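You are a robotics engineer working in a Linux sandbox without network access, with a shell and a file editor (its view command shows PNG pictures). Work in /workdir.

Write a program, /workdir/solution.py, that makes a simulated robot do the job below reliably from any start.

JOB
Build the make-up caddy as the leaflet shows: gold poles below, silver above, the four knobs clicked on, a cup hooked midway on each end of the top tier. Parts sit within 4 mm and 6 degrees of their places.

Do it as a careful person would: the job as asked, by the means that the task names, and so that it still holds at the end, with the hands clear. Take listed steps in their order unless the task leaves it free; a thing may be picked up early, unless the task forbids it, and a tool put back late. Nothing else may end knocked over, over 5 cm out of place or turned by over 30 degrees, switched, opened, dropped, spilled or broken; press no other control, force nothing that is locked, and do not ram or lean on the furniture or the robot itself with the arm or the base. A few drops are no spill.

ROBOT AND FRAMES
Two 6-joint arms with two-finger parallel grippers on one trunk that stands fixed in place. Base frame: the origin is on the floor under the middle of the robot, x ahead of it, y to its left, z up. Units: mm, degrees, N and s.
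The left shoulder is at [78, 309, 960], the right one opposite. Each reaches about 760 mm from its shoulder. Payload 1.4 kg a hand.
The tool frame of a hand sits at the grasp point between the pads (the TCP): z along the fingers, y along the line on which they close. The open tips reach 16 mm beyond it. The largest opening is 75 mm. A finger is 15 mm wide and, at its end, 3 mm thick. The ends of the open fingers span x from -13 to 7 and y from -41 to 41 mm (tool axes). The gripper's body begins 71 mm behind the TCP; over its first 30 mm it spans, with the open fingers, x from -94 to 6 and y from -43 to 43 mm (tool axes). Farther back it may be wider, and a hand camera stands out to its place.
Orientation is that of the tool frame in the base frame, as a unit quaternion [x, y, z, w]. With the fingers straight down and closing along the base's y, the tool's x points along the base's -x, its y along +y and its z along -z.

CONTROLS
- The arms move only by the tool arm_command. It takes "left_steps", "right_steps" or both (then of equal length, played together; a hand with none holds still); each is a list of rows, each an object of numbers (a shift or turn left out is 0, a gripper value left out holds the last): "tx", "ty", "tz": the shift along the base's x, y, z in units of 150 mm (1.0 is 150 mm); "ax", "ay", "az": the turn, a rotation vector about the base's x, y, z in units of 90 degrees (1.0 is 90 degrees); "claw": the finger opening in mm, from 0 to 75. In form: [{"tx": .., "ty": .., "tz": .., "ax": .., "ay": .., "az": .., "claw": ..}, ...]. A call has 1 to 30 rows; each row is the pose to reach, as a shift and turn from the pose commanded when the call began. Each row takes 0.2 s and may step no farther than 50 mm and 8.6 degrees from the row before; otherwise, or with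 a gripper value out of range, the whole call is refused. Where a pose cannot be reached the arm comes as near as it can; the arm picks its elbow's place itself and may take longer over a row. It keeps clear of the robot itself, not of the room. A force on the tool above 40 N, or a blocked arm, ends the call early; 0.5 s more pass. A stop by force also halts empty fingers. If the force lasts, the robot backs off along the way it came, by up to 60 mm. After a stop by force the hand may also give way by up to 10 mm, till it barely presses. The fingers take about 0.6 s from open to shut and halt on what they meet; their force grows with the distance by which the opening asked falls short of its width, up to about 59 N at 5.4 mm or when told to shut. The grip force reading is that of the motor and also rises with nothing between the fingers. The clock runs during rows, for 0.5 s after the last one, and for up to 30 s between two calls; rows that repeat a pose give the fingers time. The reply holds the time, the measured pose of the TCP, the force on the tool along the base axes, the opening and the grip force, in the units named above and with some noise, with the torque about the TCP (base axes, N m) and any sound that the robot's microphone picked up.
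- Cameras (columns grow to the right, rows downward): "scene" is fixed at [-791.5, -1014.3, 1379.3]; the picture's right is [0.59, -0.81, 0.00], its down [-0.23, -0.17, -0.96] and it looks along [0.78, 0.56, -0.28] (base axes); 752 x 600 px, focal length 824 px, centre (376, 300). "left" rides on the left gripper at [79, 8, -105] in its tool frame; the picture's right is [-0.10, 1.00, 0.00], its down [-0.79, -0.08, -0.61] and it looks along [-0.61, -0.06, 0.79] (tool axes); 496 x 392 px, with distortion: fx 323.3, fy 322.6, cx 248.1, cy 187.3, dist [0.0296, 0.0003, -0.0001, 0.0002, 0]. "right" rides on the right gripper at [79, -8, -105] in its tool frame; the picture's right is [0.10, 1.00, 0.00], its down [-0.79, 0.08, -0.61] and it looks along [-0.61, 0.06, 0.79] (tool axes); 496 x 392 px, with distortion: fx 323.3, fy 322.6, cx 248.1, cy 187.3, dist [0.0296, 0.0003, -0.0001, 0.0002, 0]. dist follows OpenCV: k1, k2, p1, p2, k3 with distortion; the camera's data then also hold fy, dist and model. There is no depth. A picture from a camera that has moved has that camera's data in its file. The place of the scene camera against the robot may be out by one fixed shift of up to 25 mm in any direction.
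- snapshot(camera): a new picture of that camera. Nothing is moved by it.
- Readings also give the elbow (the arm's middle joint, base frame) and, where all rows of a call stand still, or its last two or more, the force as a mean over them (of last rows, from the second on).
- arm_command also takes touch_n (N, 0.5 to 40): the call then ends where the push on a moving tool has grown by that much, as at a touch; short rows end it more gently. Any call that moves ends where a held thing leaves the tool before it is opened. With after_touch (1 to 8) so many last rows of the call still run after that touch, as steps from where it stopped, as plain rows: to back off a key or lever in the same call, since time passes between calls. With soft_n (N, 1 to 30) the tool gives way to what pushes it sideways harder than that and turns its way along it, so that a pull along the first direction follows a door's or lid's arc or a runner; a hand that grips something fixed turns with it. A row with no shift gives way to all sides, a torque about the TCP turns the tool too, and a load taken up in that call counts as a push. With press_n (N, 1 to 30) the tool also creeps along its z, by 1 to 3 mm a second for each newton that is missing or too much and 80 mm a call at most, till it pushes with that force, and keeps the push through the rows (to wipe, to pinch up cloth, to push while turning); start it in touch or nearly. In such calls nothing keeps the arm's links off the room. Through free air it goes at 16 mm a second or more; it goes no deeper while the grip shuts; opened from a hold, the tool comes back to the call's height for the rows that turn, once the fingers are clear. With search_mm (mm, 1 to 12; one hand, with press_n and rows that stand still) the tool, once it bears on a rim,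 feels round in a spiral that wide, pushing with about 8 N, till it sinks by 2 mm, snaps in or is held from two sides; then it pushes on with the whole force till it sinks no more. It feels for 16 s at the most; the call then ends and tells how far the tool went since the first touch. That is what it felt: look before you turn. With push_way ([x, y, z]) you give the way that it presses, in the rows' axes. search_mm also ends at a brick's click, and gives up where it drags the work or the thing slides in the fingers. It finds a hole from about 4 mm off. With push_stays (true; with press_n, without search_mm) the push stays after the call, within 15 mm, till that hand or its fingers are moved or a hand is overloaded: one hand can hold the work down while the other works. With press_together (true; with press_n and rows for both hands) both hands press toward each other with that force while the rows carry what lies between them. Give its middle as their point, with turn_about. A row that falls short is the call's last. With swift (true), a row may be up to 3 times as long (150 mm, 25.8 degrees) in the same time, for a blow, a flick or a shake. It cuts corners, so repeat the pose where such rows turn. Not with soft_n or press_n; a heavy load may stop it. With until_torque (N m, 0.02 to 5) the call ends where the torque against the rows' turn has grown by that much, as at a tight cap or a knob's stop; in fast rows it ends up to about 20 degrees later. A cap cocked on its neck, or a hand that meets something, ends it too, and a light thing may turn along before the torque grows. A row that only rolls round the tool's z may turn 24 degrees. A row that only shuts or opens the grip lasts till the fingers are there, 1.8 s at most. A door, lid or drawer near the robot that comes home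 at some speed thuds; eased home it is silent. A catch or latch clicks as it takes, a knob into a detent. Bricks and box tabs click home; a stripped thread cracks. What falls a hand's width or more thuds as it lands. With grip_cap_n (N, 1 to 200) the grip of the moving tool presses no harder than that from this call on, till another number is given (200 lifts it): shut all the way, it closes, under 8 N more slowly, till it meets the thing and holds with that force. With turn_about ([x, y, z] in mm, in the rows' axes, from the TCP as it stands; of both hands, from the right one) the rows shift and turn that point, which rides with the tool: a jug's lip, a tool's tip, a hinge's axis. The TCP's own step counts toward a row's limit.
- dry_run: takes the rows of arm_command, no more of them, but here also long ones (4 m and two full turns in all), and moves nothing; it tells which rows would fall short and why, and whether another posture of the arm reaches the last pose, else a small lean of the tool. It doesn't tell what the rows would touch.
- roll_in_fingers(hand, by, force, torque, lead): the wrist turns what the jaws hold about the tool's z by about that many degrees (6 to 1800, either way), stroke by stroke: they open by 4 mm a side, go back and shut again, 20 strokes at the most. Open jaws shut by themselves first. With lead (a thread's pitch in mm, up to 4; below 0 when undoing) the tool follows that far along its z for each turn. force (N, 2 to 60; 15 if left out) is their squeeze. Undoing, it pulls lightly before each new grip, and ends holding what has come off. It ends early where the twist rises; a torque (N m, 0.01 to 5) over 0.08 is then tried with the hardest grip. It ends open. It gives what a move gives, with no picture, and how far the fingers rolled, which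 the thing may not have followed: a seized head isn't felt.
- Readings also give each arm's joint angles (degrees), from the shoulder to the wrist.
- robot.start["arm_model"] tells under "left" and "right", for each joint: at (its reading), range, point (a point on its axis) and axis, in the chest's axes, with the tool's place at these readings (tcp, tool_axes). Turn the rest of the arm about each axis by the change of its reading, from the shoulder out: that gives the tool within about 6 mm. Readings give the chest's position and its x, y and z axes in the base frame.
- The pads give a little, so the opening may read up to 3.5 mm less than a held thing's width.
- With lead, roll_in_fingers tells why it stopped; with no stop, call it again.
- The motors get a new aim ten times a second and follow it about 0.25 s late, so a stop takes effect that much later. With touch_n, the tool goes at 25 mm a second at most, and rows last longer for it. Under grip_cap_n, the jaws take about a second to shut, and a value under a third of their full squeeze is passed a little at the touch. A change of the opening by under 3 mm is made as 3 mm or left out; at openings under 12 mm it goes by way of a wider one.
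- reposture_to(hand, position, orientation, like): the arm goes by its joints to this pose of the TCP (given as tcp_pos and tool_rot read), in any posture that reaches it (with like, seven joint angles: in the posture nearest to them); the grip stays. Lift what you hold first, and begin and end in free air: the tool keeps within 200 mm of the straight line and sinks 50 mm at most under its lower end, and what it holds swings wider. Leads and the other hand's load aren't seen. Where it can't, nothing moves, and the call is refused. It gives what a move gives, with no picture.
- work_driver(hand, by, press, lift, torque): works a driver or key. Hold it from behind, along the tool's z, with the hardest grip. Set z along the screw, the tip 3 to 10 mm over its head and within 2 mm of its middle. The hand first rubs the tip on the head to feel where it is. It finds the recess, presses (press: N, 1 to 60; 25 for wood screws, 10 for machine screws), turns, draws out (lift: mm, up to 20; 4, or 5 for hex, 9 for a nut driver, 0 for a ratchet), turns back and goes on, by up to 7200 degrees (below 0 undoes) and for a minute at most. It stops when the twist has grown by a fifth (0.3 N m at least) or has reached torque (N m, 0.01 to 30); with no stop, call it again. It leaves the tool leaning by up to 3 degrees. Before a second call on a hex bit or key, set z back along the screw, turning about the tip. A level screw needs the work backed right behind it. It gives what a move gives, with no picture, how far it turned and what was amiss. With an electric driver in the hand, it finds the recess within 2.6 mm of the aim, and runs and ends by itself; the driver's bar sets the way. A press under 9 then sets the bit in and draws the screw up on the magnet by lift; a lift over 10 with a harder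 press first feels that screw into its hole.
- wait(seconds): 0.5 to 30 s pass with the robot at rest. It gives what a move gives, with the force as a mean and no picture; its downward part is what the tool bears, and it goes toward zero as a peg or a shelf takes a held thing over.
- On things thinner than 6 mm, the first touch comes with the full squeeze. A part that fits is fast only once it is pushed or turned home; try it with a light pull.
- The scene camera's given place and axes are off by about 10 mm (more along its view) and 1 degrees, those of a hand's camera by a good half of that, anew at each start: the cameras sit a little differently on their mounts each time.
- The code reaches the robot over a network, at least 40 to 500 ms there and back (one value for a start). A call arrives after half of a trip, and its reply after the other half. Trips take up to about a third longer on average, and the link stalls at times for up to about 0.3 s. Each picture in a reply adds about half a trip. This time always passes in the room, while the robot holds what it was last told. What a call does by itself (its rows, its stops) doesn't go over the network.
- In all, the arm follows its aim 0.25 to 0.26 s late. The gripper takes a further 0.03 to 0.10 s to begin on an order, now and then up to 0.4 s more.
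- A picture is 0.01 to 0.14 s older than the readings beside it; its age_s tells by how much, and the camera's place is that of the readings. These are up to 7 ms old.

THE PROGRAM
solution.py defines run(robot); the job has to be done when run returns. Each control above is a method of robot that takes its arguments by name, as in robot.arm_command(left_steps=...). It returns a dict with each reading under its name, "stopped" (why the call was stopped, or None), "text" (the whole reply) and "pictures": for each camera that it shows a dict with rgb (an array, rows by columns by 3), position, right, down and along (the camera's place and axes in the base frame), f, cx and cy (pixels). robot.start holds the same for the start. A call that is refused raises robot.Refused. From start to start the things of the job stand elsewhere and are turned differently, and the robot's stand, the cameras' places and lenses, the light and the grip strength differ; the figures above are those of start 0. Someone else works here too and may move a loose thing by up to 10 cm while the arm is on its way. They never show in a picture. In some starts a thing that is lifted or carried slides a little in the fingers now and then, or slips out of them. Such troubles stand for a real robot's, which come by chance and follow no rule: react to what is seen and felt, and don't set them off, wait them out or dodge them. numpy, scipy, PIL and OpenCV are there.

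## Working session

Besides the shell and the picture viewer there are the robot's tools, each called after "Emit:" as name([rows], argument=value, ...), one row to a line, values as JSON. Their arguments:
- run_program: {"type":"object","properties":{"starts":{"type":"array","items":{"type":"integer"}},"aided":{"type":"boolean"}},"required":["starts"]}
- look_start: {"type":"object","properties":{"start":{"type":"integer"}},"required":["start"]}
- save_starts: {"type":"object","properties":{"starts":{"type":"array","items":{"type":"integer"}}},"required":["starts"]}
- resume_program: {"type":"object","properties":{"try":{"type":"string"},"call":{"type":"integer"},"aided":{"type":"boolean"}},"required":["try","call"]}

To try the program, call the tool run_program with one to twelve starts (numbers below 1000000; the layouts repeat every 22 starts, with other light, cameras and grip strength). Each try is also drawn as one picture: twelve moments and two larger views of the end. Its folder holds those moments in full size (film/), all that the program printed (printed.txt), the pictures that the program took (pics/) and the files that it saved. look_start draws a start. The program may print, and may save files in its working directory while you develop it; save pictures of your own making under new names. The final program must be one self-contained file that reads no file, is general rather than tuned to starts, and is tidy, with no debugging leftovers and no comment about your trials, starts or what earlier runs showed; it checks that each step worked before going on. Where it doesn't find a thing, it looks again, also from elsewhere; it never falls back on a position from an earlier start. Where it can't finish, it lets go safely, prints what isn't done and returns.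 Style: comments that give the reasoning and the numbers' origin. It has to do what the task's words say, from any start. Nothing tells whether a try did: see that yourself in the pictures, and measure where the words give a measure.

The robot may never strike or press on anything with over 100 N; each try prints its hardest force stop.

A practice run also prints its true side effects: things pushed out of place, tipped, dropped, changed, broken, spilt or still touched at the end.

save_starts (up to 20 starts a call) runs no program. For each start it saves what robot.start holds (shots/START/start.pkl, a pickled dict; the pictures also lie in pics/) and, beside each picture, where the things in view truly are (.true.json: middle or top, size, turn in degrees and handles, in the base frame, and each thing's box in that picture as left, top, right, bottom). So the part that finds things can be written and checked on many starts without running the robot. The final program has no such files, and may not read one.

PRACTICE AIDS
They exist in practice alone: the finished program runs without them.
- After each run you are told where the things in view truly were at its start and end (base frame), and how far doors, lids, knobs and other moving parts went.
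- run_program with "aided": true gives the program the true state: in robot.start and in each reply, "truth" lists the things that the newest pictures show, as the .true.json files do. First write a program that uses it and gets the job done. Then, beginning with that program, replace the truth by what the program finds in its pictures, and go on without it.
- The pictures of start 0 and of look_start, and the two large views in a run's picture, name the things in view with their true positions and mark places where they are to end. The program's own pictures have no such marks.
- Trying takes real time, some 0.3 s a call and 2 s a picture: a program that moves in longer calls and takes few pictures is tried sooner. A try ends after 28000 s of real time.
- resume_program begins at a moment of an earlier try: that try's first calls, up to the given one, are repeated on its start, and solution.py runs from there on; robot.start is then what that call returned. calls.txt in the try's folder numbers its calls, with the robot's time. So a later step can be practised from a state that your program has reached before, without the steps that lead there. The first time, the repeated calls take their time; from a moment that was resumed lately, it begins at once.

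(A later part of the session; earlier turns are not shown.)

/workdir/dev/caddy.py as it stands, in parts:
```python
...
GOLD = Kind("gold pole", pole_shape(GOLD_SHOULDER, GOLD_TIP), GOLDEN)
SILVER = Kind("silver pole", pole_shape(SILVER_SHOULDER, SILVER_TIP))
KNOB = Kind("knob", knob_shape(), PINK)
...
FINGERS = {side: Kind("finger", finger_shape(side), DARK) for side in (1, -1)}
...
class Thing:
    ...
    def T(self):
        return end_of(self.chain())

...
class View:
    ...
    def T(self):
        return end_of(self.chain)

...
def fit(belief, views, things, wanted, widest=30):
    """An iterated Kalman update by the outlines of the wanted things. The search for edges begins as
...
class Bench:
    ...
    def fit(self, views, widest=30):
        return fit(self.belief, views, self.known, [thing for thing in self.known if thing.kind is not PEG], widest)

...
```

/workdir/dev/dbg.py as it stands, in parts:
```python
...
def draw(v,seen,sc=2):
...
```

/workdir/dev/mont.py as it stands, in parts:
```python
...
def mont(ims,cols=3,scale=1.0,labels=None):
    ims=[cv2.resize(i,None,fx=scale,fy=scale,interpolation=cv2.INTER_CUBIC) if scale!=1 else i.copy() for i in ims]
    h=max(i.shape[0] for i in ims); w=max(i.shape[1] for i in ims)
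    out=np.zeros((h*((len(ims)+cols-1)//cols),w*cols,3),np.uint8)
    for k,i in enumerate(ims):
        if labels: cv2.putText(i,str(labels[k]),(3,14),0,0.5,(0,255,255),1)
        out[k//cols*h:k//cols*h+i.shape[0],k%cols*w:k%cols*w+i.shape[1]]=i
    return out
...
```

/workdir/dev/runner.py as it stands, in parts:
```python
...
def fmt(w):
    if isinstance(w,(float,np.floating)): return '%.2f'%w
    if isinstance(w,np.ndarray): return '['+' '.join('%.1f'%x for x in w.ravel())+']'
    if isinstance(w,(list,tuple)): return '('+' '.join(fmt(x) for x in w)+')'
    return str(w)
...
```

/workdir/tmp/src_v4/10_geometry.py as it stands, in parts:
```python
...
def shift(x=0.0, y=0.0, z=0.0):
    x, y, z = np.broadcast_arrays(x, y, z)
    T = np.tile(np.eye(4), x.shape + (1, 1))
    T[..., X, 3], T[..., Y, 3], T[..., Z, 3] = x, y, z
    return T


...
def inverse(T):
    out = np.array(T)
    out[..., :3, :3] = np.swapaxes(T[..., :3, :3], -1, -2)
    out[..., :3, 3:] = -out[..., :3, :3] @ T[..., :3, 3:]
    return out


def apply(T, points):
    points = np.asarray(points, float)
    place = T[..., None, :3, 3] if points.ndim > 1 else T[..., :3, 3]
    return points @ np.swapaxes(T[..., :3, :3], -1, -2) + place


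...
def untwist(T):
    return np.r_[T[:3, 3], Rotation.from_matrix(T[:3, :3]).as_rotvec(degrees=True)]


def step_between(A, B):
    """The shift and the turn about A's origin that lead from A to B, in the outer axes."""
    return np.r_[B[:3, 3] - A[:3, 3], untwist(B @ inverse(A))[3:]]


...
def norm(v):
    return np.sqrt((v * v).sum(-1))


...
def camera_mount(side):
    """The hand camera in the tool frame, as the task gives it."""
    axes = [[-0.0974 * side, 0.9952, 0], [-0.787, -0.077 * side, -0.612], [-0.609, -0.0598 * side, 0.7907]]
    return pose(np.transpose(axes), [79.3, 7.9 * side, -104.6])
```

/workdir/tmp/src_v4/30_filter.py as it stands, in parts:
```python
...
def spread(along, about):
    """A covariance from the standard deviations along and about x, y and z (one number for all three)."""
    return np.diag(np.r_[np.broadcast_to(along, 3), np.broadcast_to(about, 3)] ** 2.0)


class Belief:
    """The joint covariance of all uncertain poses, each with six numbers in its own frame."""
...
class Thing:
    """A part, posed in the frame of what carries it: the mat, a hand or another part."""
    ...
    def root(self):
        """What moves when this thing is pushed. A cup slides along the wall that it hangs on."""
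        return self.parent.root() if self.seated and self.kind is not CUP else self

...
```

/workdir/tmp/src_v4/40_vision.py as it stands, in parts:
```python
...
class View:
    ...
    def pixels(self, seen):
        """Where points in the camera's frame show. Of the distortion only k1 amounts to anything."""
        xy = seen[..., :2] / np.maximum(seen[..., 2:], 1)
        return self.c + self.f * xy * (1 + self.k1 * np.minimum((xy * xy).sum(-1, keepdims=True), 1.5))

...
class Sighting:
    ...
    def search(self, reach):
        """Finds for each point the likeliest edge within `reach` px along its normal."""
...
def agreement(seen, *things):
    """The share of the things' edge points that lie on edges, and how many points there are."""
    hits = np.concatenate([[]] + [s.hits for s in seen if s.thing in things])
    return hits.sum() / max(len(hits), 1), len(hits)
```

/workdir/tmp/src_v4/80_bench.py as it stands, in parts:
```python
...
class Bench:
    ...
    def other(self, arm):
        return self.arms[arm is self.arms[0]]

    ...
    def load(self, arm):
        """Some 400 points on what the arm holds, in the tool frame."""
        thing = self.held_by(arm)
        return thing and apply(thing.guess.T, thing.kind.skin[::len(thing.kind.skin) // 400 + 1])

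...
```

```bash
cd /workdir; cat dev/t35.py dev/t36.py dev/t37.py dev/t32.py dev/dbg.py; cat dev/lg.py dev/summ.py
```

```text
"""true camera poses of recorded looks -> tmp/cams_N.pkl"""
from t33 import *
import copy
END={1:844,3:835,4:630,7:500,16:690}
for n in map(int,sys.argv[1:]):
    R=list(recs(n,'015')); out=[]; lastq={}
    first=load(glob.glob(f'/workdir/runs/015_start{n}/ck/survey_*')[0])
    tr=[t for r in R[:3] for t in r['truth']]
    rows={k:np.unique([t['centre'] for t in tr if k in t['name']],axis=0) for k in ('gold','silver')}
    assert len(rows['gold'])==4 and len(rows['silver'])==4,rows
    d=rows['gold'].mean(0)-rows['silver'].mean(0); mid=(rows['gold'].mean(0)+rows['silver'].mean(0))/2
    mat=shift(mid[0],mid[1],754)@turn(Z,math.degrees(math.atan2(d[1],d[0]))-90)@shift(115)
    for r in R:
        if r['call']>END.get(n,9999) or len(r['merits'])>2: continue
        b,views,things=load(f'/workdir/runs/015_start{n}/lk/%04d.pkl'%r['call']); M=mat@inverse(b.mat.T)
        for v in views:
            arm=[a for a in b.arms if v.chain[-1] is a.mount][0]
            if (n,arm.name)==(4,'right') or abs(lastq.get(arm.name,1e3)-arm.q).max()<4: continue
            lastq[arm.name]=arm.q; cam0=M@v.T; best=None
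            for dz in (0,-6,-12,5):
                B=Belief(); W=[]; want=[]
                for x in b.known:
                    T=M@x.T; k=x.kind.name; cov=spread(1.5,1.5); held=x.parent in b.arms
                    if k in CEN and not held:
                        p=apply(T,CEN[k]); ts=[t for t in r['truth'] if truth_kind(t) is x.kind and norm(t['centre']-p)<9]
                        if ts:
                            T=shift(*(ts[0]['centre']-p))@T
                            cov=spread(.35,(.4,.4,.7)) if k!='cup' else spread(.8,1)
                    if k in('mat','holder','peg'): cov=spread((.4,.4,.2),(.02,.02,.08))
                    t=Thing(B,x.kind,None,T,spread(0,0)); t.guess.loosen(np.eye(6)*0); 
                    a=adjoint(shift(*x.kind.shape.middle)); t.guess.loosen(a@cov@a.T); W.append(t)
                    if not held and k!='peg': want.append(t)
                w=copy.copy(v); g=Guess(B,np.eye(4),spread(5,1)); w.chain=[shift(z=dz)@cam0,g]; P=B.P.copy()
                seen=fit(B,[w],W,want,12); sh,cnt=agreement(seen,*want)
                if best is None or (sh-.35)*cnt>best['score']+2:
                    C=B.P[g.slot,g.slot]; H=np.linalg.inv(C)-np.linalg.inv(spread(5,1))
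                    best=dict(score=(sh-.35)*cnt,share=sh,count=cnt,T=w.T,H=H,C=C,dz=dz)
                if sh>.78: break
            best.update(n=n,call=r['call'],side=arm.side,q=arm.q,mount=arm.mount.T,mount0=first.arms[arm.side<0].mount.T,held=bool(b.held_by(arm)) and b.held_by(arm).kind.name,cam0=cam0,width=arm.width)
            out.append(best)
    pickle.dump(out,open(f'/workdir/tmp/cams_{n}.pkl','wb')); print(n,len(out),np.percentile([o['share'] for o in out],[10,25,50]).round(2),np.percentile([o['count'] for o in out],[10,50]),flush=True)
from t14 import *
import glob
D=[o for f in sorted(glob.glob('/workdir/tmp/cams_*.pkl')) for o in pickle.load(open(f,'rb')) if o['share']>.72 and o['count']>70]
keys=sorted({(o['n'],o['side']) for o in D}); print(len(D),len(keys))
def torques(side,q):
    F=link_frames(side,q); pts={'el':F[2][:3,3],'wr':F[3][:3,3],'hand':apply(F[6],[-35,0,-105.]),'tcp':F[6][:3,3]}
    return {(j,k):F[j][:3,JOINT_AXES[j]]@np.cross(p-F[j][:3,3],[0,0,-1.])/100 for j in range(1,6) for k,p in pts.items()}
def jac(side,q,mount):
    F=link_frames(side,q); cam=F[6]@mount; A=adjoint(inverse(cam))
    return cam,np.array([(A@adjoint(F[j]))[:,3+JOINT_AXES[j]] for j in range(6)]).T,A,F
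def run(feats,per=(),S=spread((1,1,1),.15),show=True,extra=(),sig=None):
    nper=12+len(per); N=len(keys)*nper+len(feats); x=np.zeros(N); 
    prior=np.r_[np.tile(np.r_[2,2,2,3,3,3,.7,.4,.7,.2,.2,.2,[p[1] for p in per]],len(keys)),np.full(len(feats),10.)]
    for it in range(4):
        H=np.diag(prior**-2.); g=-x/prior**2; R=[]; cost=0
        for o in D:
            k=keys.index((o['n'],o['side']))*nper; t=o.setdefault('t',torques(o['side'],o['q']))
            Fq=np.zeros((6,N)); Fq[:,k:k+6]=np.eye(6); Fc=np.zeros((6,N))
            cols=[(len(keys)*nper+i,f) for i,f in enumerate(feats)]+[(k+12+i,p[0]) for i,p in enumerate(per)]
            for i,f in cols:
                v=f(o)
                if v[0]=='q': Fq[:,i]=v[1]
            cam,J,A,F=jac(o['side'],o['q']+Fq@x,o['mount0']@twist(x[k+6:k+12]))
            for i,f in cols:
                v=f(o)
                if v[0]=='l': Fc[:,i]=A@adjoint(F[v[1]] if v[1]>=0 else shift(*shoulder(o['side'])))@v[2]
            Jx=J@Fq+Fc; Jx[:,k+6:k+12]=np.eye(6); r=untwist(inverse(cam@twist(Fc@x))@o['T'])
            W=np.linalg.inv(np.linalg.inv(o['H']+np.eye(6)*1e-4)+S); m=r@W@r; w=1/(1+m/12); cost+=12*np.log(1+m/12)
            H+=w*Jx.T@W@Jx; g+=w*Jx.T@W@r
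            rr=S@W@r if 0 else np.linalg.solve(o['H']+np.linalg.inv(spread(5,1)),o['H']@r)
            p=apply(inverse(o['mount0']),[0,0,0.]); R.append(np.r_[cam[:3,:3]@(rr[:3]+np.radians(np.cross(rr[3:],p))),rr[3:]])
        x+=np.linalg.solve(H,g)
    R=np.array(R); sd=np.sqrt(np.diag(np.linalg.inv(H)))
    print('cost %.0f'%cost,'p68',np.percentile(abs(R),68,axis=0).round(2),'p98',np.percentile(abs(R),98,axis=0).round(1),'coef',x[len(keys)*nper:].round(3),'+-',sd[len(keys)*nper:].round(2),'per sd',x[:len(keys)*nper].reshape(-1,nper).std(0).round(2),flush=True)
    return x,R
def tq(j,k): return lambda o:('q',np.eye(6)[j]*o['t'][j,k])
def link(j,a,mirror=False): return lambda o:('l',j,np.eye(6)[a]*(o['side'] if mirror else 1))
if __name__=='__main__':
    run([])
    run([tq(1,'hand')])
    run([tq(1,'hand'),tq(2,'hand'),tq(3,'hand'),tq(4,'hand')])
    run([tq(1,'el'),tq(1,'wr'),tq(1,'hand'),tq(2,'wr'),tq(2,'hand'),tq(3,'hand'),tq(4,'hand'),tq(5,'hand')])
"""linearised feature search"""
from t36 import *
import t36
G=[tq(1,'hand'),tq(2,'hand'),tq(3,'hand'),tq(4,'hand')]
per0=[(link(-1,a),10) for a in range(3)]+[(link(-1,a),1) for a in (3,4)]
# linearise about per-arm offsets only
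x,_=run(G,per0); nper=17
L=[]
for o in D:
    k=keys.index((o['n'],o['side']))*nper; cam,J,A,F=jac(o['side'],o['q']+x[k:k+6],o['mount0'])
    L.append(dict(o=o,k=k//nper,J=J,A=A,F=F,r=untwist(inverse(cam)@o['T'])+J@x[k:k+6],cam=cam))
def col(l,f):
    v=f(l['o'])
    if v[0]=='q': return l['J']@v[1]
    if v[0]=='m': return v[1]
    return l['A']@adjoint(l['F'][v[1]] if v[1]>=0 else shift(*shoulder(l['o']['side'])))@v[2]
BASEP=[((lambda o,j=j:('q',np.eye(6)[j])),s) for j,s in enumerate((2,2,2,3,3,3))]+[((lambda o,j=j:('m',np.eye(6)[j])),s) for j,s in enumerate((.7,.4,.7,.2,.2,.2))]
r0=np.array([l['r'] for l in L]); kk=np.array([l['k'] for l in L]); Hs=np.array([l['o']['H'] for l in L])
import functools
@functools.cache
def cols(f): return np.array([col(l,f) for l in L])
def solve(feats,per,S=spread((.7,.7,.7),.1),show=False):
    per=BASEP+list(per); n=len(per); N=len(keys)*n+len(feats); Jx=np.zeros((len(L),6,N))
    for i,(f,s) in enumerate(per): Jx[np.arange(len(L)),:,kk*n+i]=cols(f)
    for i,f in enumerate(feats): Jx[:,:,len(keys)*n+i]=cols(f)
    prior=np.r_[np.tile([s for f,s in per],len(keys)),np.full(len(feats),10.)]
    C=np.linalg.inv(Hs+np.eye(6)*1e-4)+S; U=np.linalg.cholesky(np.linalg.inv(C)).swapaxes(1,2); A=U@Jx; b=(U@r0[...,None])[...,0]; w=np.ones(len(L))
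    for it in range(3):
        Aw=(A*np.sqrt(w)[:,None,None]).reshape(-1,N); H=Aw.T@Aw+np.diag(prior**-2.); x=np.linalg.solve(H,Aw.T@(b*np.sqrt(w)[:,None]).ravel()); m=((b-A@x)**2).sum(1); w=1/(1+m/12)
    cost=(12*np.log(1+m/12)).sum()+((x/prior)**2).sum()+np.linalg.slogdet(H*np.outer(prior,prior))[1]
    if show:
        r=r0-Jx@x; rr=np.linalg.solve(Hs+np.linalg.inv(spread(5,1)),Hs@r[...,None])[...,0]
        R=np.array([(adjoint(l['o']['mount0'])@v) for l,v in zip(L,rr)]); P=x[:len(keys)*n].reshape(-1,n)
        print('cost %.0f'%cost,'tool p68',np.percentile(abs(R),68,axis=0).round(2),'p98',np.percentile(abs(R),98,axis=0).round(1),'\n  coef',x[len(keys)*n:].round(3),'\n  per mean',P.mean(0).round(2),'\n  per sd',P.std(0).round(2))
        return P,R
    return cost
C={}
for j in range(-1,6):
    for a in range(6): C['l%d_%d'%(j,a)]=(link(j,a,a in(1,3,5)),(1.5 if a<3 else .25))
for j in range(1,6):
    for k in ('el','wr','hand','tcp'): C['t%d%s'%(j,k)]=(tq(j,k),.2)
for j in range(6):
    C['gear%d'%j]=((lambda o,j=j:('q',np.eye(6)[j]*o['q'][j]/57.3)),.4)
    C['cos%d'%j]=((lambda o,j=j:('q',np.eye(6)[j]*np.cos(np.radians(o['q'][j])))),.4)
    C['sin%d'%j]=((lambda o,j=j:('q',np.eye(6)[j]*np.sin(np.radians(o['q'][j])))),.4)
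    if j: C['sign%d'%j]=((lambda o,j=j:('q',np.eye(6)[j]*np.tanh(o['t'][j,'hand']*8))),.2)
def basetq(o):
    F=link_frames(o['side'],o['q']); p=apply(F[6],[-35,0,-105.])-shoulder(o['side']); return ('l',-1,np.r_[0,0,0,np.cross(p,[0,0,-1.])/100])
C['basetq']=(basetq,.1)
if __name__=='__main__':
    feats=[]; per=[(link(-1,0),12)]; names=[]; cur=solve(feats,per)
    for step in range(9):
        res=[(solve(feats+[f],per),'shared',k) for k,(f,s) in C.items()]+[(solve(feats,per+[(f,s)]),'per',k) for k,(f,s) in C.items() if ('per',k) not in names]
        res.sort(); print([(round(cur-c_),t,k) for c_,t,k in res[:6]],flush=True); cur,t,k=res[0]; names.append((t,k))
        if t=='shared': feats.append(C[k][0])
        else: per.append(C[k])
    print(names); solve(feats,per,show=True)
"""truth helpers; slides in the hand"""
from t14 import *
CEN={'base':(0,0,21),'tier':(0,0,13),'gold pole':(0,0,59),'silver pole':(0,0,43.5),'knob':(0,0,18),'cup':(4,0,22.5)}
def align(known,truth,skip=()):
    A,B=[],[]
    for i,(k,T,h) in enumerate(known):
        if k in CEN and not h and i not in skip:
            p=apply(T,CEN[k]); ts=[np.array(t['centre']) for t in truth if truth_kind(t) is KINDS[k]]
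            if ts:
                t=min(ts,key=lambda t:norm(t-p))
                if norm(t-p)<40: A.append(p); B.append(t)
    A,B=np.array(A),np.array(B)
    if len(A)<4: return None
    w=np.ones(len(A))
    for _ in range(6):
        a,b=w@A/w.sum(),w@B/w.sum(); d=(A-a)[:,:2]; e=(B-b)[:,:2]
        yaw=np.degrees(np.arctan2(w@(d[:,0]*e[:,1]-d[:,1]*e[:,0]),w@(d*e).sum(1)))
        M=shift(*b)@turn(Z,yaw)@shift(*-a); w=1/(1+(norm(apply(M,A)-B)/2)**2)
    return M
def true_centre(M,k,T,truth):
    p=apply(T,CEN[k]); ts=[apply(inverse(M),np.array(t['centre'])) for t in truth if truth_kind(t) is KINDS[k]]
    return min(ts,key=lambda t:norm(t-p)) if ts else None
if __name__=='__main__':
  for run,ns in (('011',(1,2,3,8,11,12,16,18)),('014',(1,3,4,7,13,14,16,18)),('015',(1,3,4,7,13,14,16,18))):
    for n in ns:
        last=None; out=[]; N=0
        for r in recs(n,run):
            held=[(i,k,T) for i,(k,T,h) in enumerate(r['known']) if h]
            M=held and r['truth'] and align(r['known'],r['truth'])
            if M is None or not len(M) or r['call']>900: last=None; continue
            i,k,T=held[0]; t=true_centre(M,k,T,r['truth'])
            if t is None: continue
            a=min(r['arms'],key=lambda a:norm(a[0][:3,3]-t))[0]; p=apply(inverse(a),t); N+=last is None
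            if last and last[0]==k and 4.5<norm(p-last[1])<40: out.append('%d %s %s'%(r['call'],k[:4],fmt((p-last[1]).round()).replace('.0','')))
            last=k,p
        print(run,n,N,'; '.join(out)[:400])
import sys,pickle,time; sys.path.insert(0,'/workdir/dev')
import numpy as np, cv2
import caddy as c
from mont import mont
np.set_printoptions(precision=2,suppress=True,linewidth=200,legacy='1.25')
def draw(v,seen,sc=2):
    im=cv2.resize(np.clip(v.rgb[...,::-1],0,255).astype(np.uint8),None,fx=sc,fy=sc,interpolation=cv2.INTER_CUBIC)
    for s in seen:
        if s.view is not v: continue
        px=v.pixels(c.apply(c.inverse(v.T)@s.thing.T,s.points))
        for p,h in zip(px,s.hits):
            col=(0,255,0) if h>.5 else (255,255,0) if h>0 else (0,0,255)
            x,y=((p+.5)*sc-.5).round().astype(int); im[max(y,0):y+(2 if sc>1 else 1),max(x,0):x+(2 if sc>1 else 1)]=col
    return cv2.rotate(im,cv2.ROTATE_180)
KN={'base':(c.BASE,42),'tier':(c.TIER,26),'gold':(c.GOLD,118),'silver':(c.SILVER,87),'cup':(c.CUP,45),'knob':(c.KNOB,36)}
def truth_kind(t): return ([v[0] for k,v in KN.items() if k in t['name']]+[None])[0]
def camT(p): return c.pose(np.array([p['right'],p['down'],p['along']]).T,p['position'])
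"""lg.py RUN START A B : log and calls between call numbers A and B, merged"""
import sys,re
run,st,a,b=sys.argv[1],sys.argv[2],int(sys.argv[3]),int(sys.argv[4]); d=f'/workdir/runs/{run}_start{st}/' if run!='sim' else f'/workdir/tmp/sim_{st}/'
L=[]
for k,f in enumerate(('calls.log','log.txt')):
    for n,l in enumerate(open(d+f)):
        w=l.split()
        if w and w[0].isdigit() and a<=int(w[0])<=b and 'dry_run' not in l and (' merit ' not in l or '-m' in sys.argv):
            l=l.replace('arm_command ','').replace('{\'grip_cap_n\': ','cap').replace(', ',' ')
            if k==0 and '-l' in sys.argv: continue
            L.append((int(w[0]),k,n,' '.join([w[0]]+l.split()[2:])[:200]))
for x in sorted(L): print(('  > ' if x[1]==0 else '')+x[3])
import sys,re,glob
for d in sys.argv[1:]:
    out=[]; cur=None
    for l in open(d+'/log.txt'):
        w=l.split()
        if len(w)<3: continue
        if w[2]=='==': out.append('|'+w[3][0]+(w[3][1] if w[3][0]=='b' else '')+w[-1][0]*(w[-1].isdigit()))
        elif w[2]=='watch': out.append('' if float(w[3])>-.9 else '(w%.0f)'%float(w[3]))
        elif w[2]=='eased': out.append('+' if 'True' in l else '-')
        elif w[2]=='detour': out.append('d')
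        elif w[2]=='refit': out.append('r')
        elif w[2]=='TROUBLE': out.append('!'+w[-1][:5])
        elif w[2]=='LIMIT': out.append(' LIMIT')
        last=w
    print(d.split('/')[-1],''.join(out)[:420],last[:2])
```

```bash
cd /workdir/dev; cat t14.py | head -30; cat > t39.py <<'E'
from t14 import *
import glob
M=[]
for f in sorted(glob.glob('/workdir/runs/01[145]_start*/ck/survey_*')):
    try: b=load(f)
    except Exception as e: print(f,e); continue
    for a in b.arms:
        M.append(np.r_[step_between(camera_mount(a.side),a.mount.T)])
    print(f.split('/')[3],fmt(M[-2]),fmt(M[-1]))
M=np.array(M); print(np.median(M,0),M.mean(0),M.std(0))
E
python3 t39.py
```

```text
from runner import *
from caddy import *
def recs(n,run='011'):
    f=open(f'/workdir/runs/{run}_start{n}/rec.pkl','rb')
    while True:
        try: yield pickle.load(f)
        except Exception: return
if __name__=='__main__':
  for n in (1,2,3,8,11,12,16,18):
    S={0:[],1:[]}; O={0:[],1:[]}
    for r in recs(n):
        if r['call']>700: break
        for k,(T,R,off) in enumerate(r['arms']):
            side=(1,-1)[k]; S[k].append(untwist(inverse(forward(side,backward(side,R)+off))@T)); O[k].append(off)
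    for k in (0,1):
        s=np.array(S[k]); o=np.array(O[k]); print(n,k,'rms',fmt(np.sqrt((s**2).mean(0))*[1,1,1,10,10,10]),'max',fmt(abs(s).max(0)*[1,1,1,10,10,10]),'off',fmt(o[0]),fmt(o[-1]))
011_start1 [-6.0 1.5 7.6 0.4 -0.1 -0.6] [-4.7 -0.8 3.3 0.5 -0.0 1.1]
011_start11 [2.1 0.0 -5.6 0.1 0.1 -0.2] [-0.4 -2.0 4.7 0.3 0.4 0.2]
011_start12 [0.8 1.8 4.0 0.1 -0.3 0.2] [7.0 -1.4 1.7 0.3 0.4 0.4]
011_start16 [1.0 -2.4 2.8 -1.1 -0.2 -0.1] [-2.6 3.0 11.9 -0.0 -0.5 -0.4]
011_start18 [7.9 -4.8 -1.0 -0.0 0.2 0.0] [-7.3 -0.1 15.3 -0.5 -0.5 0.3]
011_start2 [0.0 -0.8 10.9 0.3 -0.6 -0.3] [2.0 5.9 -1.9 0.3 -0.4 0.0]
011_start3 [5.5 -3.5 -5.3 0.1 0.2 -0.2] [1.0 -0.3 -5.6 0.7 -0.9 -0.1]
011_start8 [-5.5 1.3 2.0 0.3 -0.4 -0.5] [-2.3 -4.0 4.8 0.2 -0.4 -0.3]
014_start1 [-6.2 1.3 8.1 0.3 -0.2 -0.7] [-5.0 -1.2 4.1 0.4 -0.1 0.9]
014_start13 [-0.9 -2.1 4.2 0.0 -0.3 -0.5] [-7.8 1.7 15.7 0.4 -1.1 -0.5]
014_start14 [2.5 -3.8 18.5 -0.3 0.3 0.1] [0.5 2.7 0.3 0.1 -0.1 0.1]
014_start16 [0.9 -2.2 3.1 -1.1 -0.3 -0.1] [-2.5 2.8 11.8 -0.1 -0.5 -0.5]
014_start18 [7.7 -4.8 -0.6 0.0 0.2 0.1] [-7.7 -0.2 15.3 -0.6 -0.3 0.2]
014_start3 [5.3 -3.5 -4.8 0.1 0.2 -0.2] [0.6 -0.3 -5.4 0.8 -0.7 -0.1]
014_start4 [-6.5 -5.9 9.5 -0.4 0.1 -0.0] [-7.9 7.0 2.0 0.4 0.3 -0.2]
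014_start7 [-8.1 0.2 15.7 -0.6 -0.1 -0.2] [-0.3 3.0 7.8 0.4 -0.5 0.2]
015_start1 [-6.3 1.4 8.1 0.4 -0.1 -0.6] [-5.0 -1.3 4.1 0.4 -0.1 0.9]
015_start13 [-0.9 -2.1 4.0 0.0 -0.2 -0.6] [-7.8 1.7 15.7 0.4 -1.1 -0.5]
015_start14 [2.5 -3.8 18.6 -0.3 0.3 0.1] [0.5 2.7 0.3 0.1 -0.1 0.1]
015_start16 [1.0 -1.9 3.1 -1.0 -0.3 0.0] [-2.6 2.5 11.9 -0.2 -0.5 -0.6]
015_start18 [7.8 -4.7 -0.7 0.0 0.2 0.1] [-7.7 -0.1 15.4 -0.5 -0.3 0.3]
015_start3 [5.3 -3.5 -4.8 0.1 0.2 -0.2] [0.5 -0.4 -5.4 0.8 -0.6 -0.1]
015_start4 [-6.8 -5.5 9.7 -0.3 0.2 0.1] [-1.8 0.7 4.5 -0.0 -0.1 -0.4]
015_start7 [-8.2 0.1 15.7 -0.6 -0.1 -0.2] [-0.5 2.9 7.9 0.4 -0.4 0.2]
[-0.66 -0.33  4.16  0.11 -0.16 -0.1 ] [-1.39 -0.48  5.47  0.03 -0.19 -0.08] [4.73 2.87 7.03 0.45 0.36 0.39]
```

```bash
cd /workdir/dev; cat > t40.py <<'E'
"""where are the worker's fingertips, as the watcher sees them?"""
from t14 import *
import glob
c.note=lambda *w:None
out=[]; ims=[]
for n in (13,14,18,1,3):
  fs=sorted(glob.glob(f'/workdir/runs/015_start{n}/lk/*.pkl'))
  k=0
  for f in fs[::5]:
    b,views,things=load(f)
    if len(views)!=2 or things[0].parent not in b.arms or things[0].kind not in (GOLD,KNOB,SILVER): continue
    arm=things[0].parent; b.fit(views)
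    v=[v for v in views if v.chain[-1] is not arm.mount][0]; o=b.other(arm)
    pic,bal,chain,blocks=v.args if hasattr(v,'args') else (None,)*4
    w=copy.copy(v); w.free_depth=o.lens.free_depth.copy(); w.chain=[v.T]
    B=Belief(); root=Thing(B,FINGERS[1],None,arm.T,spread((2,1,4),.1))
    fing=[Thing(B,FINGERS[s],root,shift(y=s*arm.width/2),spread(.05,.05)) for s in (1,-1)]
    others=[Thing(B,t.kind,None,t.T,spread(0,0)) for t in b.known]
    seen=fit(B,[w],others+fing,fing,12); sh,cnt=agreement(seen,*fing)
    d=untwist(inverse(arm.T)@root.T)[:3]; sd=np.sqrt(np.diag(B.P)[:3])
    if sh>.6 and cnt>40: out.append((n,arm.side,*d,*sd,sh)); 
    if sh>.6 and k<1 and cnt>60:
        k+=1; p=w.pixels(apply(inverse(w.T),arm.T[:3,3])); im=draw(w,seen,3); x,y=int(im.shape[1]-p[0]*3),int(im.shape[0]-p[1]*3); ims.append(cv2.copyMakeBorder(im,200,200,200,200,0)[y:y+400,x:x+400])
out=np.array(out)
for k in sorted({tuple(o[:2]) for o in out}):
    s=out[(out[:,0]==k[0])&(out[:,1]==k[1])]; print(k,len(s),np.median(s[:,2:],0).round(2))
cv2.imwrite('/workdir/tmp/m.png',mont(ims,3))
E
time python3 t40.py
```

```text
(1.0, -1.0) 4 [-0.56 -0.43 -0.03  0.28  0.78  0.25  0.67]
(1.0, 1.0) 2 [1.06 0.38 0.96 0.25 0.8  0.25 0.64]
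(3.0, -1.0) 3 [ 0.21 -0.3   0.15  0.18  0.86  0.22  0.88]
(3.0, 1.0) 4 [ 0.13 -0.04  0.05  0.35  0.96  0.36  0.86]
(13.0, -1.0) 4 [ 0.6  -0.02 -1.27  0.19  0.94  0.31  0.84]
(13.0, 1.0) 2 [-0.01  0.16  1.15  0.22  0.82  0.27  0.73]
(14.0, -1.0) 4 [ 0.68 -0.07 -0.72  0.19  0.86  0.24  0.77]
(14.0, 1.0) 1 [-0.04 -0.11 -0.07  0.17  0.85  0.25  0.88]
(18.0, -1.0) 1 [ 1.   -0.37 -1.37  0.2   0.9   0.29  0.8 ]
(18.0, 1.0) 2 [ 0.48  0.01 -1.83  0.25  0.82  0.28  0.69]
real	0m36.314s
user	0m35.582s
sys	0m0.392s
```

```bash
cd /workdir/dev; python3 t38.py 2>&1 | sed -n 5,45p | cut -c1-220; python3 - <<'E'
import re,glob,numpy as np
# force after free moves (rows<=6, not pushes)
F=[]
for d in glob.glob('/workdir/runs/015_start1[348]'):
    pushes={int(l.split()[0]) for l in open(d+'/log.txt') if ' push ' in l or ' eased ' in l}
    last={}
    for l in open(d+'/calls.log'):
        w=l.split()
        if w[2]!='arm_command': continue
        f=np.array(eval(re.search(r'F (\[.*?\])',l).group(1)))
        if int(w[0]) not in pushes and w[3] in last: F.append((np.linalg.norm(f),np.linalg.norm(f-last[w[3]]),*abs(f),int(w[0]),int(d[-2:])))
        last[w[3]]=f
F=np.array(F); print(len(F)); print(np.percentile(F[:,:5],[50,90,99,99.8,100],axis=0).round(1)); print(F[np.argsort(-F[:,0])[:12]].round(1))
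E
```

```text
flange 4646
t1wr 4668
cost 4642 tool p68 [0.76 0.77 0.97 0.17 0.13 0.16] p98 [2.3 2.3 3.1 0.5 0.4 0.4] 
  coef [ 4.79 -0.95 -2.77  0.94  0.06  0.1 ] 
  per mean [ 0.09  0.12  0.24 -0.35 -0.24  0.17  0.11 -0.23 -0.54  0.02 -0.03 -0.05 -1.39  0.   -0.    0.   -0.  ] 
  per sd [ 0.31  0.28  0.32  2.67  0.89  1.53  0.17  0.18  0.29  0.1   0.06  0.06 11.61  1.68  1.48  0.13  0.22]
[[  1.    -1.     1.72  -1.86   0.63  -0.09   0.27   0.64  -0.16   0.48   0.06  -1.59   0.59]
 [  1.     1.    -6.98  -0.99   0.65   0.01  -0.46  -0.01   0.45   0.38  -1.98   0.02  -1.31]
 [  3.    -1.    -9.29   1.82   0.92  -0.13  -0.06  -0.29   0.37  -0.05  -2.01   0.62  -2.67]
 [  3.     1.     0.87  -0.59   1.11  -0.11  -0.34  -0.07   0.64   0.18  -0.03   0.03  -0.64]
 [  4.     1.    14.45  -0.13  -2.48   0.11  -0.26  -0.15   0.54   0.05   3.66   0.18   1.03]
 [  7.    -1.     8.6   -0.2   -1.63   0.05   0.06   0.45  -0.17   0.57   1.86  -1.26  -0.81]
 [  7.     1.    23.78   2.59  -2.39   0.02  -0.    -0.26   0.13   0.82   5.32  -0.47   2.75]
 [ 13.    -1.   -18.58  -1.01   1.2   -0.02   0.37  -0.1   -0.33   0.17  -4.32   0.83   2.96]
 [ 13.     1.    -5.93  -0.62   1.05  -0.12  -0.04  -0.01   0.08   0.3   -1.6    0.43   0.69]
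 [ 14.    -1.   -15.18   0.27   0.34  -0.21   0.29   0.69  -0.08  -0.3   -3.1   -1.61  -0.79]
 [ 14.     1.    -9.46   1.92   2.49   0.27   0.09   0.37  -0.13   0.65  -2.61  -1.46   0.82]
 [ 16.    -1.    15.09  -3.5   -2.02   0.15   0.03  -0.23   0.01   0.46   3.4    0.2    1.67]
 [ 16.     1.    -8.13  -0.66   1.26  -0.11  -0.1    0.02   0.4   -0.02  -1.87   0.36  -0.08]
 [ 18.    -1.    -6.43   3.06  -0.34   0.15  -0.02  -0.1    0.04   0.19  -1.53   1.12  -1.87]
 [ 18.     1.    -5.31  -0.06  -0.85   0.02   0.16   0.33   0.05  -0.3   -0.47  -0.98   0.16]]
[(75, 'shared', 't5el'), (71, 'shared', 'l4_4'), (70, 'shared', 't5wr'), (52, 'per', 'l4_4'), (52, 'per', 't5el'), (40, 'shared', 'gear0'), (38, 'shared', 'sign4'), (35, 'shared', 'sin0'), (35, 'per', 'sign3'), (35, 'sha
False 455 [ 0.13  0.04 -0.02 -0.   -0.02 -0.01] [1.39 1.29 1.73 0.31 0.23 0.28]
base 10 [ 0.59 -0.69 -0.03 -0.11  0.23 -0.14] [1.69 0.97 1.27 0.28 0.38 0.35]
tier 16 [ 0.53  0.01 -0.08  0.04  0.06 -0.08] [1.21 1.26 2.4  0.32 0.26 0.31]
[0.5  0.5  0.5  0.07 0.07 0.07] -3420
[0.7 0.7 0.7 0.1 0.1 0.1] -2912
[1.   1.   1.   0.15 0.15 0.15] -1860
[0.5  0.5  0.5  0.15 0.15 0.15] -2680
[0.7 0.7 0.7 0.2 0.2 0.2] -1843
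1178
[[ 1.3  1.8  0.7  0.5  0.6]
 [ 2.5  3.4  1.9  1.4  1.4]
 [ 7.8  6.6  3.4  2.6  7. ]
 [24.2 14.   8.   4.4 23.1]
 [34.9 21.5  9.   7.  33.7]]
[[3.49e+01 1.02e+01 7.50e+00 5.30e+00 3.37e+01 7.57e+02 1.80e+01]
 [3.48e+01 2.10e+00 6.20e+00 7.00e+00 3.35e+01 7.58e+02 1.80e+01]
 [2.49e+01 4.30e+00 5.10e+00 2.60e+00 2.42e+01 7.54e+02 1.80e+01]
 [2.29e+01 3.00e+00 9.00e+00 1.90e+00 2.10e+01 7.84e+02 1.30e+01]
 [2.08e+01 2.15e+01 3.20e+00 2.40e+00 2.04e+01 7.53e+02 1.80e+01]
 [2.04e+01 9.80e+00 8.00e+00 1.90e+00 1.87e+01 7.81e+02 1.30e+01]
 [1.99e+01 9.00e-01 7.90e+00 2.00e+00 1.82e+01 7.83e+02 1.30e+01]
 [1.97e+01 1.20e+00 8.40e+00 1.30e+00 1.78e+01 7.82e+02 1.30e+01]
 [1.54e+01 1.98e+01 0.00e+00 2.70e+00 1.52e+01 7.61e+02 1.80e+01]
 [1.45e+01 8.40e+00 5.80e+00 9.00e-01 1.33e+01 7.85e+02 1.30e+01]
 [1.06e+01 9.20e+00 4.30e+00 4.00e-01 9.70e+00 7.80e+02 1.30e+01]
 [8.60e+00 4.90e+00 3.40e+00 1.20e+00 7.80e+00 1.11e+02 1.30e+01]]
```

```bash
cd /workdir/dev; python3 lg.py 015 18 735 775; python3 lg.py 015 13 768 792
```

```text
  > 736 left 19 [6.8 341.2 -184.2 25.9 27.4 -88.0] [380.1 262.1 846.2] F [-0.2 0.1 0.6] w 20.3 0.1
737 look ((cup 0.75))
737 pick cup [0.4 0.9 -0.0 0.0 0.0 0.1]
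  > 738 left 3 [-2.5 1.8 -29.8 -0.6 -0.1 0.1] [375.6 263.3 817.2] F [-1.2 -0.2 0.3] w 20.3 0.1
  > 739 left 1 [1.7 0.7 -1.2 0.2 -0.4 0.1] [376.9 264.3 815.3] F [-1.4 -0.3 -0.1] w 20.3 0.1
740 look ((cup 0.66))
740 pick cup [0.4 0.7 -0.1 0.0 -0.0 0.1]
  > 741 left 3 [-0.0 -0.2 -21.7 0.2 -0.3 0.1] [378.4 263.2 794.8] F [-0.2 -0.1 0.8] w 20.3 0.1
  > 742 left 1 [-1.1 1.2 -1.2 0.0 0.3 0.3] [377.4 264.1 793.5] F [-0.4 -0.6 0.5] w 20.3 0.0
742 at [-0.1 0.3 0.1 0.0 0.3 0.1] [-0.4 -0.6 0.5]
  > 743 left 3 [0.0 0.0 0.0 0.0 0.0 0.0] 0.0 cap200} [376.9 264.4 793.1] F [-0.6 -0.4 2.8] w 2.0 50.8
743 width 2.00 2.00
  > 744 left 5 [-0.0 -0.0 50.4 0.0 0.0 0.0] [377.3 264.4 841.1] F [1.3 0.1 0.2] w 2.0 51.1
745 look ((cup 0.81))
745 held [-1.1 0.1 0.7 -0.3 -0.1 -0.5] 2.00
745 watch -0.00 267 [-35.6 -218.4 110.4] False
  > 747 right 10 [50.2 204.9 40.6 -19.7 -15.3 -1.4] [409.6 13.0 1043.0] F [-2.0 -1.6 -0.9] w 74.9 0.0
748 look ((tier 0.68))
  > 750 left 17 [52.3 -128.2 174.0 1.2 -1.7 89.6] [430.4 137.1 1016.7] F [-1.2 0.9 -1.0] w 2.0 51.2
752 kept cup 0.73 207 0.73 209 0.71 11.23
752 look ((cup 0.72) (tier 0.71))
752 hover [-1.0 -0.1 0.3 0.2 -0.6 -0.4]
  > 753 left 3 [-2.1 4.8 -26.2 0.5 0.4 0.9] [431.0 138.0 1003.1] F [-3.2 2.4 20.4] w 2.3 51.2
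  > 754 left 2 [-2.3 3.9 -12.5 1.6 1.5 0.1] [434.2 137.9 995.5] F [-5.1 2.6 24.2] w 2.7 51.3
756 refit cup 0.40 181 0.58 189 0.54 0.96
756 refit base 0.23 385 0.50 404 7.00 107.13
756 look ((cup 0.66) (tier 0.45))
756 watched 32.45 149.64
756 gap 12 [-1.0 0.8 34.2 -2.8 -0.0 2.0] [-7.8 3.7 2.7 -1.3 1.7 1.9]
  > 757 left 2 [1.7 -0.6 -16.2 2.8 0.0 -2.0] [445.7 137.1 987.7] F [-7.5 5.3 33.7] w 5.5 50.7
  > 758 left 2 [-9.1 -0.2 -8.0 0.4 2.9 -1.5] [446.2 137.9 983.1] F [-6.2 7.0 33.5] w 7.0 51.2
760 refit cup 0.22 175 0.31 176 3.22 19.79
760 refit base 0.20 438 0.44 453 3.59 100.57
760 look ((cup 0.31) (tier 0.52))
760 watched 28.00 162.21
760 gap 3 [8.4 4.5 24.5 0.3 -3.1 1.8] [-3.6 1.0 4.1 -0.0 -0.2 0.9]
  > 761 left 1 [-5.7 -2.0 -7.3 -0.3 3.2 -1.8] [438.5 136.2 963.4] F [0.0 2.7 15.2] w 2.3 51.4
  > 762 left 2 [2.3 -0.6 12.7 -1.1 -1.9 -0.3] [434.4 137.2 966.8] F [2.7 -0.9 6.7] w 2.0 51.5
764 refit cup 0.21 146 0.71 147 3.56 42.90
764 refit base 0.20 511 0.72 505 18.80 68.01
764 look ((cup 0.75) (tier 0.64))
764 watched 19.00 156.04
764 gap 3 [8.6 0.9 3.8 -0.0 6.8 -3.5] [16.3 -3.3 -3.3 -1.0 4.7 -3.2]
  > 765 left 2 [-14.0 1.4 12.8 -0.1 -6.9 3.4] [402.1 142.6 971.3] F [1.3 -1.0 -0.2] w 2.0 51.3
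  > 766 left 3 [18.5 -4.3 8.8 -1.1 -5.5 2.0] [417.0 139.9 979.2] F [0.5 -0.3 0.7] w 2.0 50.5
768 refit base 0.29 491 0.77 484 4.54 145.25
768 look ((cup 0.60) (tier 0.78))
768 watched 27.00 163.00
768 gap 3 [-12.5 2.5 14.8 1.1 1.7 0.1] [-8.1 -1.5 -0.7 0.6 1.0 0.2]
  > 769 left 1 [11.3 0.1 1.7 -1.2 -1.6 -0.1] [428.7 141.2 981.0] F [-1.6 0.6 -1.9] w 2.0 50.8
  > 770 left 1 [-0.2 -1.3 0.2 -0.2 0.2 -0.4] [429.4 140.2 981.6] F [-0.6 0.0 0.3] w 2.0 51.1
  > 771 left 1 [-0.6 -0.2 -0.3 0.1 0.0 -0.2] [428.4 139.0 980.9] F [1.4 -1.1 0.5] w 2.0 50.8
  > 772 left 1 [0.1 0.4 0.1 0.0 0.0 0.0] [428.4 139.0 980.8] F [1.3 -0.9 0.5] w 2.0 50.9
  > 773 left 2 [0.1 0.9 -5.0 0.0 0.0 0.1] [428.7 140.8 976.5] F [1.6 0.1 0.7] w 2.0 50.8
773 push [0.2 0.9 -4.3 0.1 -0.3 0.0] 977.44 [1.6 0.1 0.7] 0.68
  > 774 left 2 [-0.2 -0.9 -5.0 -0.1 0.3 -0.0] [429.0 140.7 972.5] F [0.6 -1.6 -0.1] w 2.0 51.6
774 push [0.5 0.8 -4.0 0.1 0.2 -0.1] 973.41 [0.6 -1.6 -0.1] 1.67
  > 775 left 2 [-0.5 -0.8 -5.0 -0.1 -0.2 0.1] [428.2 140.0 968.0] F [-0.4 1.3 1.5] w 2.0 50.7
775 push [-0.3 0.1 -4.5 -0.0 0.2 -0.1] 968.90 [-0.4 1.3 1.5] 2.21
  > 768 right 3 [0.0 0.0 0.0 0.0 0.0 0.0] 35.0 cap200} [427.8 36.3 980.7] F [1.5 0.0 0.1] w 35.2 0.0
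  > 769 right 4 [0.1 0.1 47.2 0.0 0.0 0.0] [427.4 37.0 1026.5] F [-2.9 -1.0 -0.4] w 35.2 0.1
771 look ((knob 0.90))
771 seated [0.4 0.2 -0.0 -0.0 0.1 0.0] snap
772 done knob 3 cpu 376.46
772 == knob 4
772 direct (5.38) right
  > 773 right 3 [0.0 0.0 0.0 0.0 0.0 0.0] 29.0 cap200} [427.5 36.8 1026.6] F [0.2 0.1 0.7] w 29.2 0.2
  > 775 right 25 [49.1 -264.7 -217.2 -45.5 -41.9 4.9] [475.7 -229.4 809.3] F [-1.4 -0.8 1.0] w 29.2 0.0
776 look ((knob 0.90))
776 pick knob [0.6 -0.3 -0.1 0.1 0.0 0.1]
  > 777 right 3 [2.4 -1.4 -22.6 -0.4 -0.2 0.3] [477.9 -230.2 789.0] F [-0.1 0.5 -0.1] w 29.2 0.1
  > 778 right 1 [-0.0 -0.4 -2.2 0.0 0.1 -0.1] [478.0 -229.6 786.2] F [0.7 -0.1 2.0] w 29.2 0.0
779 look ((knob 0.78))
779 pick knob [0.7 -0.2 -0.1 0.2 0.1 0.1]
  > 780 right 3 [0.3 -0.9 -22.0 -0.0 0.1 -0.1] [478.0 -231.5 766.0] F [-4.3 -0.4 9.7] w 29.2 0.0
  > 781 right 1 [0.1 0.9 -1.7 0.1 -0.7 -0.2] [477.5 -229.9 765.4] F [-8.0 -1.9 18.7] w 29.2 0.3
  > 782 right 1 [0.4 -0.5 -0.7 0.0 -0.0 -0.2] [477.6 -230.6 765.3] F [-8.4 -1.3 17.8] w 29.2 0.3
  > 783 right 1 [0.3 -0.0 -0.5 -0.0 -0.1 -0.1] [477.6 -230.6 765.3] F [-7.9 -2.0 18.2] w 29.2 0.0
  > 784 right 1 [0.3 -0.0 -0.5 -0.0 -0.1 -0.1] [477.5 -230.2 765.0] F [-9.0 -1.9 21.0] w 29.2 0.1
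784 at [0.6 -0.4 -0.6 -0.1 -0.3 -0.2] [-9.0 -1.9 21.0]
  > 785 right 3 [0.0 0.0 0.0 0.0 0.0 0.0] 0.0 cap200} [477.3 -229.8 763.9] F [-5.8 -0.9 13.3] w 19.0 58.8
785 width 19.00 21
  > 786 right 4 [0.1 0.0 45.5 0.0 0.0 0.0] [480.8 -230.4 803.3] F [0.1 -0.8 -1.6] w 19.0 58.0
  > 787 right 1 [-3.3 0.6 6.4 0.1 0.9 0.1] [477.6 -230.5 808.9] F [0.2 0.5 -0.5] w 19.0 58.0
788 look ((knob 0.90))
788 held [0.5 0.1 1.3 -0.3 -0.1 -0.4] 19.00
788 watch -0.01 272 [-151.3 98.5 104.8] False
  > 790 left 7 [9.4 -192.3 -0.4 27.7 -12.5 -18.9] [364.4 -102.9 1028.4] F [-1.0 2.5 -1.5] w 75.0 0.1
791 look ((tier 0.77))
```

```bash
cd /workdir/dev; (time python3 t33.py log 1 3 7 13 14 16 18 > /workdir/tmp/b_old.txt) 2>&1 | grep real; grep -c BETTER /workdir/tmp/b_old.txt; grep -c WORSE /workdir/tmp/b_old.txt; cut -c1-190 /workdir/tmp/b_old.txt
```

```text
real	3m33.085s
14
20
1 111 base rest 1 prior [59.1 8.4 -0.3] fit [58.7 6.8 -0.4] (0.07 147) new [0.2 4.0 0.2] (1.00 181) BETTER
1 130 knob held 1 prior [0.6 0.4 0.7] fit [1.5 0.7 2.1] (0.35 54) new [6.6 4.6 0.8] (0.81 53) WORSE
1 461 silver pole held 2 prior [1.7 0.4 -3.7] fit [0.6 -0.8 -3.1] (0.80 123) new [0.4 -0.7 -0.4] (0.97 120) BETTER
1 486 silver pole rest 1 prior [-0.6 -0.5 -0.1] fit [-0.8 -0.4 -0.1] (0.64 93) new [-0.5 -0.7 6.7] (0.92 105) WORSE
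1 676 knob held 2 prior [-1.4 2.8 -1.9] fit [-1.6 2.4 -2.0] (0.53 95) new [-0.3 1.8 -1.1] (0.73 98) BETTER
3 124 gold pole rest 1 prior [0.5 -0.2 0.1] fit [0.5 0.4 0.1] (0.56 93) new [-0.1 -2.0 1.3] (0.84 109) WORSE
3 260 gold pole rest 1 prior [-0.5 -0.6 0.1] fit [0.7 -0.8 0.0] (0.59 85) new [2.6 3.5 6.3] (0.95 94) WORSE
3 528 tier rest 1 prior [0.1 -0.4 -0.3] fit [0.3 -1.0 -0.2] (0.61 147) new [-0.3 3.6 -0.6] (0.90 134) WORSE
3 530 tier rest 1 prior [-0.3 3.6 -0.6] fit [-0.2 3.6 -0.5] (0.81 130) new [-2.6 4.6 -0.4] (0.95 134) WORSE
7 251 tier rest 1 prior [-0.2 2.2 -0.9] fit [-0.3 1.8 -0.9] (0.56 94) new [0.9 -1.9 -0.9] (0.87 93) 
7 359 silver pole rest 1 prior [-0.2 0.5 -0.0] fit [-0.7 0.5 -0.0] (0.63 102) new [-0.7 0.5 10.2] (0.92 118) WORSE
7 366 silver pole rest 1 prior [-0.4 0.1 10.3] fit [-0.4 -0.3 10.1] (0.74 171) new [-0.6 -0.6 8.7] (0.86 168) BETTER
7 487 tier rest 1 prior [-0.0 0.3 -0.4] fit [-0.1 0.7 -0.5] (0.49 112) new [-1.2 4.1 -15.1] (0.81 126) WORSE
13 79 cup rest 1 prior [-0.7 -0.5 0.7] fit [-0.7 -0.5 0.7] (0.41 101) new [1.5 -0.5 -1.0] (0.70 99) 
13 103 knob rest 1 prior [0.8 -1.0 0.6] fit [-0.3 0.9 0.5] (0.50 80) new [1.6 1.2 -1.0] (0.71 81) WORSE
13 106 knob rest 1 prior [1.6 1.2 -1.0] fit [2.5 1.7 -1.4] (0.52 98) new [4.7 2.8 -1.7] (0.64 98) WORSE
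13 156 base held 1 prior [-0.4 3.0 5.7] fit [1.2 2.1 0.7] (0.48 60) new [0.8 3.4 -1.3] (0.79 58) WORSE
13 192 gold pole held 2 prior [1.4 0.7 8.6] fit [0.6 0.0 7.6] (0.81 233) new [0.9 -0.4 -0.2] (0.94 230) BETTER
13 367 tier rest 1 prior [-0.4 0.7 -0.0] fit [-0.2 0.8 -0.0] (0.79 93) new [-0.6 4.4 0.1] (0.99 96) WORSE
13 733 knob rest 1 prior [0.3 -0.5 -0.5] fit [0.4 -0.5 -0.5] (0.59 61) new [2.2 -1.9 -1.3] (0.86 59) WORSE
14 84 cup rest 1 prior [1.9 -2.3 1.6] fit [0.6 -0.8 1.5] (0.54 146) new [1.1 -1.5 -0.2] (0.87 143) 
14 112 knob rest 1 prior [-41.3 34.5 0.9] fit [-41.5 35.1 0.9] (0.03 81) new [-16.9 14.9 1.1] (0.30 72) BETTER
14 429 silver pole rest 1 prior [0.4 -0.2 -0.1] fit [0.5 -0.8 -0.1] (0.72 114) new [0.9 -0.7 5.4] (0.98 123) WORSE
14 845 cup rest 1 prior [0.1 0.4 1.0] fit [0.2 0.5 1.0] (0.54 149) new [0.8 -1.9 -0.3] (0.80 148) 
16 301 tier rest 1 prior [0.3 -1.2 -0.6] fit [0.3 -1.3 -0.5] (0.77 98) new [-0.1 0.6 -0.6] (0.97 102) 
16 493 silver pole rest 1 prior [0.2 0.5 -0.3] fit [0.2 0.6 -0.3] (0.84 169) new [1.3 2.4 -0.1] (0.92 169) WORSE
16 586 knob held 1 prior [-0.1 1.0 -0.1] fit [0.2 0.1 -0.2] (0.42 31) new [-0.1 9.0 -4.6] (0.74 31) WORSE
16 593 knob held 2 prior [0.7 5.1 -10.8] fit [0.8 3.1 -14.6] (0.32 74) new [0.6 0.1 -0.4] (0.69 74) BETTER
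16 676 knob held 1 prior [-0.5 1.6 -2.9] fit [-0.3 0.8 -3.1] (0.59 56) new [0.0 1.1 -0.8] (0.69 58) BETTER
18 111 base rest 1 prior [0.0 0.9 -0.7] fit [0.0 1.0 -0.7] (0.47 124) new [3.4 1.5 -1.5] (0.95 113) WORSE
18 137 gold pole rest 1 prior [0.5 0.1 -0.3] fit [0.1 -1.5 -0.4] (0.70 104) new [-0.3 -2.6 3.2] (0.82 110) WORSE
18 140 gold pole rest 1 prior [-0.3 -2.6 3.2] fit [-0.3 -2.4 2.9] (0.53 184) new [0.6 -0.4 1.1] (0.81 178) BETTER
18 262 gold pole rest 1 prior [-0.8 0.3 -0.4] fit [-1.1 1.2 -0.4] (0.57 92) new [-0.6 3.9 7.3] (0.89 103) WORSE
18 291 gold pole held 2 prior [3.1 3.6 0.6] fit [2.1 4.8 1.3] (0.72 202) new [1.1 0.2 0.4] (0.93 198) BETTER
18 532 tier rest 1 prior [0.4 -1.3 -0.9] fit [0.6 -1.7 -0.9] (0.54 97) new [-1.4 -1.3 -6.0] (0.98 98) WORSE
18 756 cup held 2 prior [6.3 -3.0 -8.9] fit [8.1 -2.8 -7.7] (0.40 181) new [-1.5 1.4 -6.1] (0.63 175) BETTER
18 760 cup held 2 prior [2.0 -0.9 -17.3] fit [4.0 -0.8 -16.6] (0.22 175) new [-1.2 0.7 -13.9] (0.33 178) BETTER
18 764 cup held 2 prior [-16.8 4.5 3.3] fit [-17.6 4.2 5.0] (0.21 146) new [1.4 1.0 0.3] (0.75 148) BETTER
18 768 cup held 2 prior [8.1 2.3 2.0] fit [5.6 1.3 -0.5] (0.62 171) new [-0.2 0.6 0.7] (0.61 168) BETTER
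18 789 cup rest 1 prior [-2.3 -1.4 0.3] fit [-2.2 -1.4 -0.0] (0.40 173) new [1.5 -1.0 -1.8] (0.70 167) 
```

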